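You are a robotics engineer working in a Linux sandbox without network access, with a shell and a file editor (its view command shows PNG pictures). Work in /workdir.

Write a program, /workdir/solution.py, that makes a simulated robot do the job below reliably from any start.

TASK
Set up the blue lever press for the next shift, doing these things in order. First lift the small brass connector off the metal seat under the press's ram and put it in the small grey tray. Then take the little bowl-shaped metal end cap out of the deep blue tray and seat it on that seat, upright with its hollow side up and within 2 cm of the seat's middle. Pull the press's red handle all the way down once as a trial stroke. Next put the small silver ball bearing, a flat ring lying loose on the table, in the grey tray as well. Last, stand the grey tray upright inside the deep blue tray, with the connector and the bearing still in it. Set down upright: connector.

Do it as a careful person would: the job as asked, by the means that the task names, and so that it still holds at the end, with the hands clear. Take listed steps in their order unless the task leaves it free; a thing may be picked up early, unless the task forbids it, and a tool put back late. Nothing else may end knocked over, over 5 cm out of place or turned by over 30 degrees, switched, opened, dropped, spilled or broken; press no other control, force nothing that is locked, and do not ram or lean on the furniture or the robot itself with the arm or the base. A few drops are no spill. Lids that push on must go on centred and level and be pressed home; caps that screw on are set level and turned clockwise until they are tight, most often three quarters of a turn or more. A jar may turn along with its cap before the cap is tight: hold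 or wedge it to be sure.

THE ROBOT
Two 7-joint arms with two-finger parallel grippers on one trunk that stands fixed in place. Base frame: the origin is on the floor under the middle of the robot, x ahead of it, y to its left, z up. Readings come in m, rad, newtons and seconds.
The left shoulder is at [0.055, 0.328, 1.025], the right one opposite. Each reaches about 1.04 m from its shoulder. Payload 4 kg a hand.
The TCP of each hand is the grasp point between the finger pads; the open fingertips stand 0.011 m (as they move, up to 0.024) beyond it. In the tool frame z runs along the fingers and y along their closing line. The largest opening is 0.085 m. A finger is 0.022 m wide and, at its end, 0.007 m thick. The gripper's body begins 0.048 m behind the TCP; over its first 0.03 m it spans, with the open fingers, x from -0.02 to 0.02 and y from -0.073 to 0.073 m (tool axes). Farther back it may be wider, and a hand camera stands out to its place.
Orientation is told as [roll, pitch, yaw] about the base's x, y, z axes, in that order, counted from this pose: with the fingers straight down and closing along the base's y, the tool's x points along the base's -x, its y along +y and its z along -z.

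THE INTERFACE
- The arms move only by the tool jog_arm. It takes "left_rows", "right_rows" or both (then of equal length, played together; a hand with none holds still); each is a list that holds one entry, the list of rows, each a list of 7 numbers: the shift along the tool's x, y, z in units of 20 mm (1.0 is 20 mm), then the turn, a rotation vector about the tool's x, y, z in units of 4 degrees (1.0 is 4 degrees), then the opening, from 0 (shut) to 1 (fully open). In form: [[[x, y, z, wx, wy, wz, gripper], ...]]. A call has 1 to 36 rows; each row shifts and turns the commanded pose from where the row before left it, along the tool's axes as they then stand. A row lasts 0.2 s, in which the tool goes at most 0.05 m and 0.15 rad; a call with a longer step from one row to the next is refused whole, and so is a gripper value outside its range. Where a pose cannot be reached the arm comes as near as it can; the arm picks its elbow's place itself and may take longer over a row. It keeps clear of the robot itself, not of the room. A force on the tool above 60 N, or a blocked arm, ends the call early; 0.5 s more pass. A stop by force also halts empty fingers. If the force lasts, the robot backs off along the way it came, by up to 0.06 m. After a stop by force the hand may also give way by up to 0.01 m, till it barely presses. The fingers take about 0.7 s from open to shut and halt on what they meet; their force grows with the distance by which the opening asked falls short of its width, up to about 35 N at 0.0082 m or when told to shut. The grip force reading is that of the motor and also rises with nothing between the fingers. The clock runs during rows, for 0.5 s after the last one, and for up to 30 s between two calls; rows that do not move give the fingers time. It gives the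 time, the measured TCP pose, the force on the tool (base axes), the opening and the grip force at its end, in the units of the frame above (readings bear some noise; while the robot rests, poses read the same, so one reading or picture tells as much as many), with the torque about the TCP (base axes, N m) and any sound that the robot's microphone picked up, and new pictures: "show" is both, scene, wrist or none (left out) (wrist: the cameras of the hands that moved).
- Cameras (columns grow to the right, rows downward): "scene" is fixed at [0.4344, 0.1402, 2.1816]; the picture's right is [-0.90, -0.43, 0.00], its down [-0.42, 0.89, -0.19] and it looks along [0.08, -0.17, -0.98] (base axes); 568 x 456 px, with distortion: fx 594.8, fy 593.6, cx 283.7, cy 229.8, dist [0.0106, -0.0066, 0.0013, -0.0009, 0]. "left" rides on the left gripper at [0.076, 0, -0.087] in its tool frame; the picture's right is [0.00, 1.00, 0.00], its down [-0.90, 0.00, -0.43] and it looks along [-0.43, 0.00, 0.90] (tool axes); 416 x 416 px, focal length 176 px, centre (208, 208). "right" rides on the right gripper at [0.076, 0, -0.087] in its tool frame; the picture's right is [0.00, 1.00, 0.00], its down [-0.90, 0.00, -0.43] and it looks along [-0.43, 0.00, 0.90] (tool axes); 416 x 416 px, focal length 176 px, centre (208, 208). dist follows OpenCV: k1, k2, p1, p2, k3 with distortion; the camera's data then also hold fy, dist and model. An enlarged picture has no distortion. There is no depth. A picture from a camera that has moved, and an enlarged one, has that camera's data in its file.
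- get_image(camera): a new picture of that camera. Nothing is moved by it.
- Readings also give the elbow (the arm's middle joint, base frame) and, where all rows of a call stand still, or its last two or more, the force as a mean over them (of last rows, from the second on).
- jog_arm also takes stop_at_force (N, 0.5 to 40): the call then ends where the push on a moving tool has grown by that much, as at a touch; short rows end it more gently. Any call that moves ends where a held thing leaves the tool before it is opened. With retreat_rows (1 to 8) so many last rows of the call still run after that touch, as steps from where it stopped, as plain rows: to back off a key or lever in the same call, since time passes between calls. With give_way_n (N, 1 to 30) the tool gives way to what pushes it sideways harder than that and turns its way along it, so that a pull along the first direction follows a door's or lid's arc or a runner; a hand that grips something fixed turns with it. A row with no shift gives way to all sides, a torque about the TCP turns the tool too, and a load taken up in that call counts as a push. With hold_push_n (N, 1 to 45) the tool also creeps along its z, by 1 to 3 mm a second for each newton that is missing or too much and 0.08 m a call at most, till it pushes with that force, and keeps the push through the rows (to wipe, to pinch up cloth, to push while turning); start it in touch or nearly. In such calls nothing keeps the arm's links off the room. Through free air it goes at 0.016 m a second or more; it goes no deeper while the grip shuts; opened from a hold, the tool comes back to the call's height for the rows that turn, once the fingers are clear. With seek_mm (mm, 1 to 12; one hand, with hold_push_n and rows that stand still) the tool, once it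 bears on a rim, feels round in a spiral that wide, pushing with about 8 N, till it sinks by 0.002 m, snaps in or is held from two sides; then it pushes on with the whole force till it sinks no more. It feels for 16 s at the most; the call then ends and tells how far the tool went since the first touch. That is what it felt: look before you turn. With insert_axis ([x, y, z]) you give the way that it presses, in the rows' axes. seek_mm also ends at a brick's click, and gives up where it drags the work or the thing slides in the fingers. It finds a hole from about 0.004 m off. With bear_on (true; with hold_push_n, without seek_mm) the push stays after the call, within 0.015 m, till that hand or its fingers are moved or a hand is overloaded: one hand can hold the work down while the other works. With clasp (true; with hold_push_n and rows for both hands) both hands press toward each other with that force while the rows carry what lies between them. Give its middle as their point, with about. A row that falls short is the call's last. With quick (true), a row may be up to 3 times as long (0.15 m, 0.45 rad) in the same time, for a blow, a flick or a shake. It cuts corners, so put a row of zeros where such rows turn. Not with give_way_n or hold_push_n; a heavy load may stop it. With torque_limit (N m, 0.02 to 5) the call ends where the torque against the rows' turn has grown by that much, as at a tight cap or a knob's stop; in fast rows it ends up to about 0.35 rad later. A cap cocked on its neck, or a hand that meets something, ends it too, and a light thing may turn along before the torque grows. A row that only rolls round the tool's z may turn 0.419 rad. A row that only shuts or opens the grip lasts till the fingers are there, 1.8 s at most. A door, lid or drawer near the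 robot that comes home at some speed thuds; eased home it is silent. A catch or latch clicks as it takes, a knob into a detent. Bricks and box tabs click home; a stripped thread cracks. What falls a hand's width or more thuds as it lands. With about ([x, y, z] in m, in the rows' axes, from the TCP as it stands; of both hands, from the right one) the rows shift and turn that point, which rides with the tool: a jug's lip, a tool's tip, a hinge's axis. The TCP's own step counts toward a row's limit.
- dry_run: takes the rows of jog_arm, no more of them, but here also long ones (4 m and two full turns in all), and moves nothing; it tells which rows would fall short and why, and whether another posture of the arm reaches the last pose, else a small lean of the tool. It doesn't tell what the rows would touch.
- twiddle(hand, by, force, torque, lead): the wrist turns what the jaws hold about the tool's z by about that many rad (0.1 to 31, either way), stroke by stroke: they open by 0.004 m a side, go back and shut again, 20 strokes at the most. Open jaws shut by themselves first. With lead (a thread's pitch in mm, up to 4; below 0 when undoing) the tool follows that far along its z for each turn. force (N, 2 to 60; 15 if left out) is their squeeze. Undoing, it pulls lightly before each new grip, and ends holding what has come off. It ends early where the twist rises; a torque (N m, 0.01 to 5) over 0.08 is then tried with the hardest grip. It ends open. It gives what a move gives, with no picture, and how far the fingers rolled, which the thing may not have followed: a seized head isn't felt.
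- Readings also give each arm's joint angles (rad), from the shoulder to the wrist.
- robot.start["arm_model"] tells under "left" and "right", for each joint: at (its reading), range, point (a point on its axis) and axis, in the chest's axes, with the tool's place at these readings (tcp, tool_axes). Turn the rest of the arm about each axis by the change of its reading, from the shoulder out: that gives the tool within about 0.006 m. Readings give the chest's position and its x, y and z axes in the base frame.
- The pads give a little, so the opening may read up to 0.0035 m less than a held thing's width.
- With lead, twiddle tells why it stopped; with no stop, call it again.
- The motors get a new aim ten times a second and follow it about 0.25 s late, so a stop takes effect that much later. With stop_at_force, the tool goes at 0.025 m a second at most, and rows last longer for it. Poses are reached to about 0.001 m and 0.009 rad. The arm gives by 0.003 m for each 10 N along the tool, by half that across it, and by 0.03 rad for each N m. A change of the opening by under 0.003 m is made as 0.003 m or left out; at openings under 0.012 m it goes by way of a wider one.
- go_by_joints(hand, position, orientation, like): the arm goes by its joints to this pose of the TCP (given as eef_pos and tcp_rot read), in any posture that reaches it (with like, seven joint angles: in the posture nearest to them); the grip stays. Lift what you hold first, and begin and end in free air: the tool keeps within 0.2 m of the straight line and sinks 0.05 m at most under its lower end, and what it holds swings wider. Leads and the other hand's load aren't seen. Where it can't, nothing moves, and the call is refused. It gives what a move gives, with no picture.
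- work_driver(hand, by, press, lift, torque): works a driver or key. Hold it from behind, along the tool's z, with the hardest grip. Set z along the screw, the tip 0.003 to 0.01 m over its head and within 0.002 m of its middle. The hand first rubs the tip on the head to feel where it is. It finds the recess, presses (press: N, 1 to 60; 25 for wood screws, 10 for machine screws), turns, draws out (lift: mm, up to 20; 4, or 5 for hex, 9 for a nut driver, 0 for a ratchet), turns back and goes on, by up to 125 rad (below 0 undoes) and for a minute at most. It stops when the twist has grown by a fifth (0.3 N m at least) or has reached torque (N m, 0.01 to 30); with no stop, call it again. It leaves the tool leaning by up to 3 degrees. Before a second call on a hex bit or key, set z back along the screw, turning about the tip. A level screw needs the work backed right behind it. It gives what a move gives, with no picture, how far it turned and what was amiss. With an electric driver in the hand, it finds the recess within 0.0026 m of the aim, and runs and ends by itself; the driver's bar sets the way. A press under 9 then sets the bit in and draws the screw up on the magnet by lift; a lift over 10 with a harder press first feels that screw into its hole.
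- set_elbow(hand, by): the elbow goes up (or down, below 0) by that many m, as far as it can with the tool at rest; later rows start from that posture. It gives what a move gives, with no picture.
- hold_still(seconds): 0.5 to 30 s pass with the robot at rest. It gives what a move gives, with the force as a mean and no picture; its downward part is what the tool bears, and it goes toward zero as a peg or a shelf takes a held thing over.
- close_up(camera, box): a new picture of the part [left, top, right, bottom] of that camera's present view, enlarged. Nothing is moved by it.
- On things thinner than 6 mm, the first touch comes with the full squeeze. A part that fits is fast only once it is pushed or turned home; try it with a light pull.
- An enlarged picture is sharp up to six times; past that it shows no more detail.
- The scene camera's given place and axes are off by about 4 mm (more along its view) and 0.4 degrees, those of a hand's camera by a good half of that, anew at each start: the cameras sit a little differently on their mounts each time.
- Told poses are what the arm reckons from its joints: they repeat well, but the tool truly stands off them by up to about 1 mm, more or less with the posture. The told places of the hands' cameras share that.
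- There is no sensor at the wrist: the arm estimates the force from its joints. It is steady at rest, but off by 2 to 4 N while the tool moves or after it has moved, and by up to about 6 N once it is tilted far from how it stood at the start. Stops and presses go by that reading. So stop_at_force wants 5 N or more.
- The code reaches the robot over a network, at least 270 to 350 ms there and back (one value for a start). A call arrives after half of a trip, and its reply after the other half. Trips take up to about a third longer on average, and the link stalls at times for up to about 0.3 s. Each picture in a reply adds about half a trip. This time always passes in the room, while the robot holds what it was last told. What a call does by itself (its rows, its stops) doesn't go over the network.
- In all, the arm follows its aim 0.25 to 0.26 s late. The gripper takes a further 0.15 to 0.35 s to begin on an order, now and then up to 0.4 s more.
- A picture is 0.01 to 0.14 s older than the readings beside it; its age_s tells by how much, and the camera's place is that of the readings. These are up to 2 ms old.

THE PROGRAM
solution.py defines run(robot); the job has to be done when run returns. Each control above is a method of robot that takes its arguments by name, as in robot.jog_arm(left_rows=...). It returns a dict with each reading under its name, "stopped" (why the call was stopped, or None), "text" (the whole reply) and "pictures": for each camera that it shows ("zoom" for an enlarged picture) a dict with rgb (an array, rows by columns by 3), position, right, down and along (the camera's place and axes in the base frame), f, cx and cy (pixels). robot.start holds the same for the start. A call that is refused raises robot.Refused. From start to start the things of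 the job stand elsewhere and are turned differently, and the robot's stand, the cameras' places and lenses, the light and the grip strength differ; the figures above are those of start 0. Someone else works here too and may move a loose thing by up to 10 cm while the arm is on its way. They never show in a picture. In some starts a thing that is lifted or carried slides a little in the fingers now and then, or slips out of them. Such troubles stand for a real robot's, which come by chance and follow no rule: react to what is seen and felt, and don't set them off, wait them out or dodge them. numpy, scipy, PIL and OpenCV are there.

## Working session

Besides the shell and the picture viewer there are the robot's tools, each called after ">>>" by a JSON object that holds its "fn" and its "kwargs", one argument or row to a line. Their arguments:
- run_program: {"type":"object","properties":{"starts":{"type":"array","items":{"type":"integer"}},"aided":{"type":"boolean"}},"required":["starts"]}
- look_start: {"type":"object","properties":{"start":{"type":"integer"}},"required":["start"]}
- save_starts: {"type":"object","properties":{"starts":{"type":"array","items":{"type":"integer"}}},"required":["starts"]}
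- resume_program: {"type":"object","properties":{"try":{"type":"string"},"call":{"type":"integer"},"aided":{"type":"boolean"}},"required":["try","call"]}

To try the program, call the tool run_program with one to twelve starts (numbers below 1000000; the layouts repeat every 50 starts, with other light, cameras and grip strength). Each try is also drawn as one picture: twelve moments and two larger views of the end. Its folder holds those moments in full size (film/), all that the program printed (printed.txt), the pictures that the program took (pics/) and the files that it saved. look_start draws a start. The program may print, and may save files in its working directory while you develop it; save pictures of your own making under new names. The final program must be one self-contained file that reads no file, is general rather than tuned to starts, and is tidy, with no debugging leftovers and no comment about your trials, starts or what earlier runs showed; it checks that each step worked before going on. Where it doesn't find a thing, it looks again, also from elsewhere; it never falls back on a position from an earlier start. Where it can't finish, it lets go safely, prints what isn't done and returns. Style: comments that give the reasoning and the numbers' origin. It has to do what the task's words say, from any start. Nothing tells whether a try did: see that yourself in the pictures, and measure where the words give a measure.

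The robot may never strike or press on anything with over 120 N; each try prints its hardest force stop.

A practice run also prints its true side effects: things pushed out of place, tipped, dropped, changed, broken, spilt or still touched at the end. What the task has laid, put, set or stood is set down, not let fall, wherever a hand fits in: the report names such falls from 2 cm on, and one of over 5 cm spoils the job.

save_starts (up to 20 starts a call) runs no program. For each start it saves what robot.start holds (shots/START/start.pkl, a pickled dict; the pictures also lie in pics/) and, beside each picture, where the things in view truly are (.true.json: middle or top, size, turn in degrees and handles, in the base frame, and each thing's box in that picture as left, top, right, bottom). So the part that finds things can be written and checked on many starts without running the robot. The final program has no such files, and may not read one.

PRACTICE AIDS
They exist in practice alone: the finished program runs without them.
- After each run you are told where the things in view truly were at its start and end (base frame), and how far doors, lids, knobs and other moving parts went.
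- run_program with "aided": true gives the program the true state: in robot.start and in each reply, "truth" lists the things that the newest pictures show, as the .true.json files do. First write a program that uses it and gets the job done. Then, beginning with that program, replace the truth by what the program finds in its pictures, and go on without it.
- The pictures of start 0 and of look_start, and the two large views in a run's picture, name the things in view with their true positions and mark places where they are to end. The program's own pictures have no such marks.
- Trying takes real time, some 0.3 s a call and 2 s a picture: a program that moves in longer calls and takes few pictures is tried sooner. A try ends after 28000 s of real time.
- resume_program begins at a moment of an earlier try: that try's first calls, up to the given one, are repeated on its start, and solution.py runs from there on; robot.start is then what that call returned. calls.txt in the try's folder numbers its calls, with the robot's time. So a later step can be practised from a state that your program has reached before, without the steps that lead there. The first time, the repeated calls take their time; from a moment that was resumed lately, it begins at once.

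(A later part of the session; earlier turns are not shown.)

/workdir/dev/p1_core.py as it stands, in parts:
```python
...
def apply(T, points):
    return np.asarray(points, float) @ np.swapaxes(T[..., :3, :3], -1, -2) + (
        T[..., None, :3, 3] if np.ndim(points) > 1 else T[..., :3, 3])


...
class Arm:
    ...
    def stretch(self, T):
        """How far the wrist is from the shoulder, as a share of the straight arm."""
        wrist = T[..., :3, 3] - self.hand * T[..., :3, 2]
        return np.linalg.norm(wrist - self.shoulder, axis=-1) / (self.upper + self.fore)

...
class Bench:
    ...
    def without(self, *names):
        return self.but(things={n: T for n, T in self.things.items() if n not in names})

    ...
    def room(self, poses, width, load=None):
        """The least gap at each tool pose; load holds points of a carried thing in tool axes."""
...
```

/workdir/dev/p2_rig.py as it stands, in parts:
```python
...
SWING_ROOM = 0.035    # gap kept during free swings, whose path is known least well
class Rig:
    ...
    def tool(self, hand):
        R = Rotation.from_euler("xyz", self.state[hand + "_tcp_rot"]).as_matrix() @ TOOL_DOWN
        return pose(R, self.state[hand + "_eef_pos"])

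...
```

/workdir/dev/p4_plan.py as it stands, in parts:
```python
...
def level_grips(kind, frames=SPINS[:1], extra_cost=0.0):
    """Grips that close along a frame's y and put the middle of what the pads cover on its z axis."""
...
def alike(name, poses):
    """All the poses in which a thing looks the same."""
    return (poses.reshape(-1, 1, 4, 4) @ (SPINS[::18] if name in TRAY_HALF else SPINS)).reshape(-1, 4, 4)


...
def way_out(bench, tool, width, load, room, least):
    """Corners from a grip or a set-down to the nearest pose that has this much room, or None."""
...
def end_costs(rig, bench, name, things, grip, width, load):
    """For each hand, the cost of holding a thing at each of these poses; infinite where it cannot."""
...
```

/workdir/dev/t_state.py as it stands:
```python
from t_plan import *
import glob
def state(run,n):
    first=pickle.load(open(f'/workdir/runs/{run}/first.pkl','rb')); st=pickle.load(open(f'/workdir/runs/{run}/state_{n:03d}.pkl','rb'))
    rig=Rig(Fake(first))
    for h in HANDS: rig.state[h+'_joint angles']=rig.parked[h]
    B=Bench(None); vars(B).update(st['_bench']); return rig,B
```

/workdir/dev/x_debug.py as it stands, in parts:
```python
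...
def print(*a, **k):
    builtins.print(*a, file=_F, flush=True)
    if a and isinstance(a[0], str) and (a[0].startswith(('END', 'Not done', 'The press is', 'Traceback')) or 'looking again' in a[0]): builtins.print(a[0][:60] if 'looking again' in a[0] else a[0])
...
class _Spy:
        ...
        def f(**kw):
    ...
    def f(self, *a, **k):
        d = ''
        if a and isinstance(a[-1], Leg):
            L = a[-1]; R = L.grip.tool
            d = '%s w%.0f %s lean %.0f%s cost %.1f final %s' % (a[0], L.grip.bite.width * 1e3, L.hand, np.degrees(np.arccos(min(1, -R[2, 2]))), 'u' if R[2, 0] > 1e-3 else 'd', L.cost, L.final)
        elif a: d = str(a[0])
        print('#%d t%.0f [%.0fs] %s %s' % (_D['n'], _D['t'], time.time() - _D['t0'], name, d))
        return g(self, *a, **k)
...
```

```bash
cd /workdir; grep -v -E "see (grey|blue|press)" runs/033_start61/dbg.txt | cut -c1-200 | sed -n '/stroke/,$p' | head -24
```

```text
#137 t320 [776s] stroke 
   #155 shut: 0.0275 [-1.6 -1.3 -0.5]
   #157 t368 jog_arm right [0.6286, -0.0819, 1.1002] F [-1.7, -1.3, 6.4] op 0.0275 heard: thud stopped in row 25 (right hand): the force on the tool changed by as much as was asked; the commanded pose
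#171 t405 [1004s] find cap
#171 t405 [1004s] peek [ 0.8237 -0.2131  0.81  ]
   #176 t417 see seat      leftz  s0.60 v0.74 [ 0.8195 -0.2134  0.    ] err  -0.5  -1.4
   #177 t417 see cap       leftz  s0.10 v1.00 [ 0.8051 -0.2136  0.81  ] err -14.9  -1.6 dz -76
no way to move the cap was found; looking again
#177 t417 [1048s] withdraw 
#177 t417 [1048s] find cap
   #178 t417 see cap       scenez s0.10 v1.00 [ 0.8058 -0.2118  0.81  ] err -14.2   0.2 dz -76
#178 t417 [1055s] hunt cap
   #183 t432 see cap       scenez s0.10 v0.28 [ 0.861  -0.4848  0.75  ] err  41.0 -272.8 dz -136
   #183 t432 see cap       scenez s0.47 v0.69 [ 0.8525 -0.2317  0.81  ] err  32.5 -19.7 dz -76
   #183 t432 see cap       scenez s0.56 v0.82 [ 0.8505 -0.231   0.826 ] err  30.5 -19.0 (fallen model) dz -60
   #184 t432 see cap       scenez s0.46 v0.72 [ 0.8524 -0.232   0.81  ] err  32.4 -20.0 dz -76
   #184 t432 see cap       scenez s0.48 v0.82 [ 0.8507 -0.2304  0.826 ] err  30.7 -18.4 (fallen model) dz -60
no way to move the cap was found; looking again
#184 t432 [1121s] withdraw 
#184 t432 [1121s] find cap
   #185 t432 see cap       scenez s0.46 v0.72 [ 0.8523 -0.232   0.81  ] err  32.3 -20.0 dz -76
   #185 t432 see cap       scenez s0.48 v0.82 [ 0.8507 -0.2304  0.826 ] err  30.7 -18.4 (fallen model) dz -60
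no way to move the cap was found; looking again
#185 t432 [1186s] withdraw 
```

```bash
cd /workdir/dev; ls ../runs/033_start57/state* | tail -12 | xargs -n1 basename | tr '\n' ' '; ls ../runs/033_start61/state* | xargs -n1 basename | tr '\n' ' '; cat > t_57.py <<'E'
from t_state import *
ns=sorted(int(f[-7:-4]) for f in glob.glob('/workdir/runs/033_start57/state_*.pkl'))
rig,B=state('033_start57',ns[-1]); name='bearing'
print({n:apply(np.linalg.inv(B.press),T[:3,3]) for n,T in B.things.items()})
clear=B.without(name); src=alike(name,B.things[name])
for g in level_grips(name):
    c=end_costs(rig,clear,name,src,g,g.bite.wide,None)
    tools=src@g.tool
    lean=np.degrees(np.arccos(-g.tool[2,2]))
    if lean<25 or g.tool[2,0]<0: continue
    print('lean %.0f'%lean,'u' if g.tool[2,0]>1e-3 else 'd',{h:[(10*i,round(float(x),1)) for i,x in enumerate(v) if np.isfinite(x)] for h,v in c.items()})
    k=[0,35,34,33,32,31]
    print('    stretch',rig.arms['left'].stretch(tools)[k],'room',clear.room(tools[k],g.bite.wide))
    print('    out',[way_out(clear,tools[i],g.bite.wide,None,SWING_ROOM+0.01,0.10) is not None for i in k])
E
python t_57.py
```

```text
state_002.pkl state_050.pkl state_078.pkl state_103.pkl state_144.pkl state_161.pkl state_190.pkl state_191.pkl state_192.pkl state_193.pkl state_194.pkl state_002.pkl state_053.pkl state_082.pkl state_108.pkl state_137.pkl state_171.pkl state_177.pkl state_184.pkl state_185.pkl state_186.pkl state_187.pkl {'blue': array([-0.235, -0.18 ,  0.75 ]), 'grey': array([-0.35,  0.07,  0.75]), 'connector': array([-0.339,  0.051,  0.757]), 'cap': array([ 0.001, -0.002,  0.81 ]), 'bearing': array([0.078, 0.192, 0.75 ])}
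lean 30 u {'left': [], 'right': []}
    stretch [1.03  1.027 1.031 1.043 1.062 1.087] room [-0.005 -0.001  0.002  0.007  0.008  0.011]
    out [False, False, False, False, False, False]
lean 40 u {'left': [(340, 2.5)], 'right': []}
    stretch [0.967 0.962 0.967 0.984 1.01  1.044] room [-0.007 -0.005  0.003  0.008  0.01   0.012]
    out [False, False, False, False, False, False]
lean 45 u {'left': [(330, 1.7), (340, 2.2)], 'right': []}
    stretch [0.939 0.933 0.94  0.958 0.988 1.026] room [-0.008 -0.004  0.004  0.009  0.011  0.013]
    out [False, False, False, False, False, False]
lean 50 u {'left': [(320, 1.2), (330, 1.3), (340, 1.8)], 'right': []}
    stretch [0.914 0.908 0.915 0.936 0.968 1.011] room [-0.011 -0.005  0.005  0.01   0.012  0.014]
    out [False, False, False, False, False, False]
lean 55 u {'left': [(320, 1.1), (330, 1.1), (340, 1.6)], 'right': []}
    stretch [0.894 0.886 0.894 0.917 0.953 0.999] room [-0.012 -0.005  0.006  0.01   0.012  0.012]
    out [False, False, False, False, False, False]
lean 60 u {'left': [(320, 1.5), (330, 1.2), (340, 1.4)], 'right': []}
    stretch [0.877 0.869 0.878 0.902 0.941 0.99 ] room [-0.013 -0.006  0.006  0.009  0.009  0.009]
    out [False, False, False, False, False, True]
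lean 65 u {'left': [], 'right': []}
    stretch [0.866 0.857 0.867 0.893 0.933 0.985] room [-0.015 -0.007 -0.001 -0.001 -0.001 -0.001]
    out [False, False, False, False, False, True]
```

```bash
cd /workdir/dev; ls; wc -l p*.py; cat mk.sh; cat p1_core.py
```

```text
bak1
bak2
bak3
bak4
base0.py
e1.py
e2.py
ed.py
fitprof.py
grid.py
hook_drag.py.txt
hook_stage.py.txt
k1.txt
k2.txt
kin0.py
load.py
logs.py
mk.sh
mont.py
p1_core.py
p2_rig.py
p3_vision.py
p4_plan.py
p5_job.py
refit.py
resume.txt
summ.sh
t_17.py
t_57.py
t_bias.py
t_brass.py
t_cal.py
t_col.py
t_drag.py
t_f3.py
t_f4.py
t_fall.py
t_fall2.py
t_gaps.py
t_gaps2.py
t_k15.py
t_keep.py
t_kin.py
t_map.py
t_plan.py
t_prof.py
t_scene.py
t_seat.py
t_stage.py
t_state.py
t_strip.py
t_strip2.py
t_v.py
truth.py
x1.py
x2.py
x3.py
x4.py
x5.py
x5.txt
x6.py
x_debug.py
x_util.py
   438 p1_core.py
   185 p2_rig.py
   375 p3_vision.py
   479 p4_plan.py
   506 p5_job.py
  1983 total
#!/bin/bash
cd /workdir/dev
if [ "$1" = final ]; then cat p[0-9]_*.py > ../solution.py; else cat p[0-9]_*.py x_debug.py > ../solution.py; fi
python -c "import ast;ast.parse(open('/workdir/solution.py').read())" && wc -l ../solution.py
import copy
import functools
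import itertools
from collections import Counter, namedtuple

import cv2
import numpy as np
from scipy.spatial.transform import Rotation

# ---------------------------------------------------------------------------
# Sizes (m), measured on enlarged pictures of the equipment.  A place on the
# table is (x, y, yaw).  The press's own axes start at the seat's middle, with
# x running from the press's front to its back and y to the left.
# ---------------------------------------------------------------------------
TABLE_Z = 0.750
TABLE_SPAN = np.array([[-0.55, -0.35], [0.22, 0.42]])   # in the press's axes
PLATE_Z, PLATE_HALF = 0.790, (0.090, 0.150)             # the press's base plate
SEAT_Z, SEAT_HALF, POCKET_HALF, SEAT_RIM = 0.810, 0.034, 0.026, 0.005
RAM_Z, RAM_RADIUS, RAM_FEED = 0.899, 0.011, 0.060       # feed: a radian of the lever
BEAM_LOW, BEAM_HIGH = np.array([-0.035, -0.150, 1.080]), np.array([0.065, 0.150, 1.130])
PIVOT = np.array([0.050, -0.040, 1.160])                # the lever's, axis along y
LEVER_REST = np.radians(25.6)                           # from upright
LEVER_SWEEP = np.radians(76.4)                          # till the ram bottoms in the cap
HANDLE_FROM, HANDLE_TO, HANDLE_RADIUS = 0.232, 0.322, 0.015    # along the lever

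TRAY_HALF = {"blue": np.array([0.130, 0.095]), "grey": np.array([0.085, 0.065])}
TRAY_HEIGHT = {"blue": 0.110, "grey": 0.045}
TRAY_RIM, TRAY_FLOOR = 0.017, 0.007

# Round parts, as (radius, from height, to height) of each cylinder.
PART_SHAPE = {
    "connector": [(0.0115, 0.0, 0.010), (0.0055, 0.010, 0.036)],
    "cap": [(0.0235, 0.0, 0.007), (0.019, 0.007, 0.016)],
    "bearing": [(0.011, 0.0, 0.007)],
}

UP = np.array([0.0, 0.0, 1.0])
TOOL_DOWN = np.diag([-1.0, 1.0, -1.0])   # the tool's axes at zero roll, pitch and yaw
MAX_OPENING = 0.085


class Setback(Exception):
    """A step did not go as planned; the caller looks again and tries anew."""


# ---------------------------------------------------------------------------
# Poses are 4 x 4 matrices, singly or stacked.
# ---------------------------------------------------------------------------
def unit(v):
    v = np.asarray(v, float)
    return v / np.linalg.norm(v, axis=-1, keepdims=True)


def wrap(angle, period=2 * np.pi):
    return (angle + period / 2) % period - period / 2


def turn(rotvec):
    rotvec = np.asarray(rotvec, float)
    return Rotation.from_rotvec(rotvec.reshape(-1, 3)).as_matrix().reshape(rotvec.shape + (3,))


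def rotvec_of(R):
    return Rotation.from_matrix(R.reshape(-1, 3, 3)).as_rotvec().reshape(R.shape[:-1])


def pose(R=np.eye(3), p=np.zeros(3)):
    R, p = np.asarray(R, float), np.asarray(p, float)
    T = np.zeros(np.broadcast_shapes(R.shape[:-2], p.shape[:-1]) + (4, 4))
    T[..., :3, :3], T[..., :3, 3], T[..., 3, 3] = R, p, 1.0
    return T


def standing(place, z=0.0):
    """The pose of an upright thing at (x, y, yaw) with its foot at height z."""
    place = np.asarray(place, float)
    return pose(turn(place[..., 2:3] * UP), place * [1, 1, 0] + z * UP)


def place_of(T):
    return np.array([T[0, 3], T[1, 3], np.arctan2(T[1, 0], T[0, 0])])


def apply(T, points):
    return np.asarray(points, float) @ np.swapaxes(T[..., :3, :3], -1, -2) + (
        T[..., None, :3, 3] if np.ndim(points) > 1 else T[..., :3, 3])


def shifted(T, by):
    return pose(T[..., :3, :3], T[..., :3, 3] + by)


def leaning(heading, lean, camera_up):
    """Tool axes with a level closing line and fingers that point down and toward a heading."""
    R = turn(heading * UP) @ turn([0.0, -lean, 0.0]) @ TOOL_DOWN
    return R @ np.diag([-1.0, -1.0, 1.0]) if camera_up else R


def between(A, B, step=0.02, angle=0.1):
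    """Even poses on the straight way from A (left out) to B."""
    spin = rotvec_of(B[:3, :3] @ A[:3, :3].T)
    shift = B[:3, 3] - A[:3, 3]
    n = int(np.ceil(max(np.linalg.norm(shift) / step, np.linalg.norm(spin) / angle, 1e-6)))
    s = np.arange(1, n + 1)[:, None] / n
    return pose(turn(s * spin) @ A[:3, :3], A[:3, 3] + s * shift)


def through(corners, step=0.02, angle=0.1):
    legs = [between(A, B, step, angle) for A, B in zip(corners[:-1], corners[1:])]
    return np.concatenate([corners[0][None]] + legs)


def polyline(corners, spacing):
    corners = np.asarray(corners, float)
    legs = [np.linspace(a, b, int(np.linalg.norm(b - a) / spacing) + 1, endpoint=False)
            for a, b in zip(corners[:-1], corners[1:])]
    return np.concatenate(legs + [corners[-1:]])


def rectangle(half, z):
    return np.array([[sx * half[0], sy * half[1], z]
                     for sx, sy in ((1, 1), (-1, 1), (-1, -1), (1, -1), (1, 1))])


def circle(radius, z, n):
    a = (np.arange(n) + 0.5) * 2 * np.pi / n
    return np.stack([radius * np.cos(a), radius * np.sin(a), np.full(n, z)], -1)


def box_corners(low, high):
    return np.array(list(itertools.product(*zip(low, high))))


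def box_edges(low, high, spacing):
    corners = box_corners(low, high)
    return np.concatenate([polyline([a, b], spacing) for a, b in itertools.combinations(corners, 2)
                           if np.count_nonzero(a != b) == 1])


def grid(*axes):
    return np.stack(np.meshgrid(*axes, indexing="ij"), -1).reshape(-1, len(axes))


# ---------------------------------------------------------------------------
# The arm's kinematics.  Predicting the joints lets a grip be chosen so that
# the whole carry stays clear of joint limits and of the furniture.
# ---------------------------------------------------------------------------
class Arm:
    def __init__(self, model, chest):
        self.at = np.array(model["at"])
        self.limits = np.array(model["range"])
        self.points = apply(chest, model["point"])
        self.axes = unit(model["axis"]) @ chest[:3, :3].T
        self.tool = chest @ pose(Rotation.from_matrix(np.array(model["tool_axes"]).T).as_matrix(),
                                 model["tcp"])
        cross = np.cross(np.eye(3), self.axes[:, None])
        self.cross, self.cross2 = cross, cross @ cross
        # With all joints at zero the arm stands straight up, and its axes alternate z, y, z ...
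        straight, points, axes = (a[0] for a in self.forward(np.zeros((1, 7))))
        self.straight = straight[:3, :3]
        self.signs = np.sign(axes[:, 1] + axes[:, 2])
        self.shoulder = points[1]
        self.upper, self.fore = points[3, 2] - points[1, 2], points[5, 2] - points[3, 2]
        self.hand = straight[2, 3] - points[5, 2]

    def forward(self, q):
        """Tool poses, and each joint's point and axis, for rows of joint angles."""
        R, t = np.eye(3)[None], np.zeros((1, 3))
        points, axes = np.empty((2, len(q), 7, 3))
        for i in range(7):
            points[:, i], axes[:, i] = R @ self.points[i] + t, R @ self.axes[i]
            a = (q[:, i] - self.at[i])[:, None, None]
            R = R @ (np.eye(3) + np.sin(a) * self.cross[i] + (1 - np.cos(a)) * self.cross2[i])
            t = points[:, i] - R @ self.points[i]
        return pose(R, t) @ self.tool, points, axes

    def solve(self, q, T, rounds=3):
        """Least joint motion to the pose T, which is also how jog_arm moves the elbow."""
        for _ in range(rounds):
            now, points, axes = self.forward(q)
            spin = 0.5 * np.cross(now[:, :3, :3], T[..., :3, :3], axis=-2).sum(-1)
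            miss = np.concatenate([T[..., :3, 3] - now[:, :3, 3], spin], -1)
            J = np.concatenate([np.cross(axes, now[:, None, :3, 3] - points), axes], -1)
            pull = np.linalg.solve(np.swapaxes(J, 1, 2) @ J + 1e-5 * np.eye(6), miss[..., None])
            q = q + np.clip((J @ pull)[..., 0], -0.4, 0.4)
        return q, np.linalg.norm(miss, axis=-1)

    def stretch(self, T):
        """How far the wrist is from the shoulder, as a share of the straight arm."""
        wrist = T[..., :3, 3] - self.hand * T[..., :3, 2]
        return np.linalg.norm(wrist - self.shoulder, axis=-1) / (self.upper + self.fore)

    def postures(self, T):
        """Joint angles that reach T: elbow up or to a side, shoulder and wrist either way."""
        line = T[:3, 3] - self.hand * T[:3, 2] - self.shoulder
        span = np.linalg.norm(line)
        bend = (span ** 2 - self.upper ** 2 - self.fore ** 2) / (2 * self.upper * self.fore)
        if abs(bend) >= 1:
            return np.zeros((0, 7))
        bend, along = np.arccos(bend), line / span
        rise = np.arcsin(self.fore * np.sin(bend) / span)
        out = turn(np.radians(np.arange(-75, 76, 15))[:, None] * along) @ unit(UP - along[2] * along)
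        z = np.cos(rise) * along + np.sin(rise) * out
        x = np.sin(rise) * along - np.cos(rise) * out
        upper = np.stack([x, np.cross(z, x), z], -1)
        wrist = np.swapaxes(upper @ turn([0, bend, 0]), 1, 2) @ T[:3, :3] @ self.straight.T

        def both_ways(R):
            a = np.stack([np.arctan2(R[:, 1, 2], R[:, 0, 2]), np.arccos(np.clip(R[:, 2, 2], -1, 1)),
                          np.arctan2(R[:, 2, 1], -R[:, 2, 0])], -1)
            return a, wrap(a * [1, -1, 1] + [np.pi, 0, np.pi])

        q = np.concatenate([np.column_stack([a, np.full(len(a), bend), b])
                            for a in both_ways(upper) for b in both_ways(wrist)])
        q, miss = self.solve(q * self.signs, T, 5)
        return q[(miss < 1e-3) & (self.slack(q) > 0)]

    def slack(self, q):
        return np.minimum(q - self.limits[:, 0], self.limits[:, 1] - q).min(-1)

    def track(self, q, path):
        """Joint angles (posture, step, joint) along a path, and which postures keep up with it."""
        steps, good = [], np.ones(len(q), bool)
        for T in path:
            q, miss = self.solve(q, T)
            steps.append(q)
            good &= miss < 2e-3
        return np.stack(steps, 1), good

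    def balls(self, q):
        """Centres of balls of LINK_RADIUS that cover the upper arm and the forearm."""
        points = self.forward(q)[1]
        s = np.linspace(0, 1, 6)[:, None]
        return np.concatenate([points[:, None, 1] * (1 - s) + points[:, None, 3] * s,
                               points[:, None, 3] * (1 - s[1:]) + points[:, None, 5] * s[1:]], 1)


LINK_RADIUS = 0.055


# ---------------------------------------------------------------------------
# The hand's shape in tool axes, measured on pictures from the other hand.
# ---------------------------------------------------------------------------
PAD_HALF, PAD_THICK, PAD_LONG = 0.011, 0.0065, 0.0375


def tip_reach(width):
    """How far the fingertips stand beyond the TCP; they swing forward as they shut."""
    return float(np.interp(width, [0.0, 0.020, 0.035, 0.050, 0.070, 0.085],
                           [0.0242, 0.0243, 0.0233, 0.0213, 0.0165, 0.011]))


def finger_outlines(width):
    """(y, z) corners and half width in x of one finger's pad, back, outer and inner link."""
    y, z = width / 2, tip_reach(width)
    knuckle = (0.063 + 0.12 * width, -0.068 - 0.29 * width)
    return [
        ([(y, z - PAD_LONG), (y, z), (y + PAD_THICK, z), (y + PAD_THICK, z - 0.007)], PAD_HALF),
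        ([(y + PAD_THICK, z - 0.007), (y + 0.013, z - 0.010), (y + 0.013, z - 0.040)], PAD_HALF),
        ([(y, z - 0.040), (y + 0.013, z - 0.040), (y + 0.032, z - 0.046), knuckle, (0.042, -0.095)], 0.014),
        ([(y + 0.003, z - 0.045), (0.008, -0.078), (0.022, -0.085), (y + 0.016, z - 0.050)], 0.020),
    ]


def finger_points(outline, half, spacing):
    line = polyline(outline, spacing)
    return [np.column_stack([np.full(len(line), x), side * line[:, 0], line[:, 1]])
            for side in (-1, 1) for x in (-half, half)]


CAMERA_AT, CAMERA_ALONG = np.array([0.076, 0.0, -0.087]), np.array([-0.43, 0.0, 0.90])
PALM = ([-0.018, -0.030, -0.100], [0.018, 0.030, -0.048])
HAND_BODY = np.concatenate([
    box_edges(*PALM, 0.012),
    box_edges([-0.055, -0.016, -0.122], [-0.030, 0.016, -0.085], 0.006),    # box opposite the camera
    apply(pose(turn([0, np.radians(-25.5), 0]), [0.083, 0, -0.099]),        # camera
          box_edges([-0.012, -0.016, -0.013], [0.012, 0.016, 0.013], 0.006)),
    polyline([[0.037, 0, -0.123], [0.072, 0, -0.107]], 0.006),              # its bracket
    box_edges([0.035, -0.045, -0.168], [0.081, 0.045, -0.143], 0.010),      # housing on the wrist
    circle(0.039, -0.102, 28),
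])
WRIST_BALLS = np.array([[0, 0, z, 0.040] for z in np.arange(-0.135, -0.27, -0.015)] + [[0, 0, -0.31, 0.060]])


@functools.lru_cache(maxsize=32)
def hand_cloud(width):
    """Points on the fingers, which may come near a floor, and balls on all the rest."""
    parts = [np.concatenate(finger_points(*o, 0.006)) for o in finger_outlines(width)]
    rest = np.concatenate(parts[2:] + [HAND_BODY])
    return np.concatenate(parts[:2]), np.concatenate([np.column_stack([rest, np.zeros(len(rest))]), WRIST_BALLS])


def thing_cloud(name):
    if name in TRAY_HALF:
        return np.concatenate([polyline(rectangle(TRAY_HALF[name], z), 0.01) for z in (0, TRAY_HEIGHT[name])])
    return np.concatenate([circle(r, z, 12) for r, *heights in PART_SHAPE[name] for z in heights])


# How a part may come to rest after a fall, against the spot under its middle: the
# connector on its hexagon's edge and its barb, the cap hollow side down.
FALLEN = {"connector": pose(turn([0, np.radians(103), 0]), [-0.0175, 0, 0.0125]),
          "cap": pose(turn([0, np.pi, 0]), [0, 0, 0.016])}


def upright(T):
    return T[2, 2] > 0.9


def height_of(name):
    return thing_cloud(name)[:, 2].max()


def middle_of(name, T):
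    return apply(T, height_of(name) / 2 * UP)


def radius_of(name):
    return np.linalg.norm(thing_cloud(name) - height_of(name) / 2 * UP, axis=1).max()


# ---------------------------------------------------------------------------
# Where everything stands, and how near a hand or an arm comes to it.
# ---------------------------------------------------------------------------
def box_distance(points, low, high):
    d = np.maximum(np.float32(low) - points, points - np.float32(high))
    x, y, z = d[..., 0], d[..., 1], d[..., 2]
    outside = np.sqrt(np.maximum(x, 0) ** 2 + np.maximum(y, 0) ** 2 + np.maximum(z, 0) ** 2)
    return outside + np.minimum(np.maximum(np.maximum(x, y), z), 0)


def rod_distance(points, a, b, radius):
    d, line = points - np.float32(a), np.float32(np.subtract(b, a))
    d = d - np.clip(d @ line / (line @ line), 0, 1)[..., None] * line
    return np.sqrt(np.einsum("...i,...i", d, d)) - radius


def lever_point(angle, reach):
    return PIVOT + reach * np.array([-np.sin(angle), 0.0, np.cos(angle)])


class Bench:
    """The press's pose and each loose thing's (origin at the middle of its foot)."""

    def __init__(self, press):
        self.press, self.things = press, {}
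        self.lever = LEVER_REST   # None for the hand that works it
        self.guest = None         # balls (x, y, z, radius) on the other arm while that stays at the bench
        self.spurned = []         # tool poses at which a grip has failed

    def but(self, **changes):
        other = copy.copy(self)
        vars(other).update(changes)
        return other

    def without(self, *names):
        return self.but(things={n: T for n, T in self.things.items() if n not in names})

    def having(self, name, T):
        return self.but(things={**self.things, name: T})

    def on_table(self, points, margin=0.0):
        local = apply(np.linalg.inv(self.press), points)[..., :2]
        return np.all((local > TABLE_SPAN[0] + margin) & (local < TABLE_SPAN[1] - margin), -1)

    def level(self, spots):
        """The height of what a small thing would rest on at each of these spots."""
        def within(T, half):
            return np.all(np.abs((spots - T[:2, 3]) @ T[:2, :2]) < half, -1)

        z = np.where(within(self.press, PLATE_HALF), PLATE_Z, TABLE_Z)
        z[within(self.press, SEAT_HALF)] = SEAT_Z
        for name, half in TRAY_HALF.items():
            if name in self.things:
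                z[within(self.things[name], half)] = self.things[name][2, 3] + TRAY_FLOOR
        return z

    def distance(self, points, floor=0.0):
        """From each point to the nearest solid.

        What is no higher than floor is stood on, and has to be approached: the table is
        then left out, and the plate and the seat count as 5 mm lower than they are.
        """
        def local(T):
            return (points - np.float32(T[:3, 3])) @ np.float32(T[:3, :3])

        def block(half, z, rim):
            lowered = np.where(floor > z - 0.002, rim + 0.005, 0.0)[..., None] * UP
            return box_distance(p + np.float32(lowered), (-half[0], -half[1], 0), (*half, z + rim))

        points = np.float32(points)
        p = local(self.press)
        mirrored = np.stack([p[..., 0], np.abs(p[..., 1]), p[..., 2]], -1)
        ram_z = RAM_Z - RAM_FEED * ((self.lever or LEVER_REST) - LEVER_REST)
        found = [
            np.where(floor > TABLE_Z - 0.002, np.float32(np.inf), p[..., 2] - TABLE_Z - TRAY_FLOOR),
            block(PLATE_HALF, PLATE_Z, 0.0),
            block((SEAT_HALF, SEAT_HALF), SEAT_Z, SEAT_RIM),
            box_distance(p, BEAM_LOW, BEAM_HIGH + 0.012 * UP),                 # with its nuts
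            box_distance(p, (-0.012, -0.057, 1.1), (0.075, 0.027, 1.215)),     # head and ram's top
            rod_distance(mirrored, (0.015, 0.12, PLATE_Z), (0.015, 0.12, 1.1), 0.013),
            rod_distance(p, (0, 0, ram_z + RAM_RADIUS / 2), (0, 0, 1.1), RAM_RADIUS),
            TABLE_SPAN[1, 0] - p[..., 0],                                      # conveyor and its posts
        ]
        if self.lever:
            found.append(rod_distance(p, PIVOT, lever_point(self.lever, HANDLE_TO), HANDLE_RADIUS))
        if self.guest is not None:
            found += [np.linalg.norm(points - ball[:3], axis=-1) - ball[3] for ball in np.float32(self.guest)]
        for name, T in self.things.items():
            p = local(T)
            if name in TRAY_HALF:
                half = TRAY_HALF[name]
                inside = np.minimum(half[0] - np.abs(p[..., 0]), half[1] - np.abs(p[..., 1])) - TRAY_RIM
                outer = box_distance(p, (*-half, -1), (*half, TRAY_HEIGHT[name]))
                found.append(np.where(inside > 0, np.hypot(inside, np.maximum(outer, 0)), outer))
            else:
                r, top = PART_SHAPE[name][0][0], PART_SHAPE[name][-1][2]
                found.append(box_distance(p, (-r, -r, 0), (r, r, top)))
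        return np.min(found, 0)

    def gap(self, clouds):
        """For each cloud of points: how near it comes to anything but the floor under it."""
        return self.distance(clouds, clouds[..., 2].min(-1, keepdims=True)).min(-1)

    def sight(self, eyes, points):
        """How narrowly the line of sight from each eye to its point misses everything."""
        s = np.linspace(0.2, 1.0, 12)[:, None]
        return self.gap(eyes[:, None] * s + (points[..., None, :] + 0.01 * UP) * (1 - s))

    def room(self, poses, width, load=None):
        """The least gap at each tool pose; load holds points of a carried thing in tool axes."""
        fingers, rest = hand_cloud(width)
        if load is not None:
            fingers = np.concatenate([fingers, load])
        gaps = []
        for part in np.array_split(poses, len(poses) // 64 + 1):
            gaps.append(np.minimum(self.gap(apply(part, fingers)),
                                   (self.distance(apply(part, rest[:, :3])) - rest[:, 3]).min(-1)))
        return np.concatenate(gaps)
```

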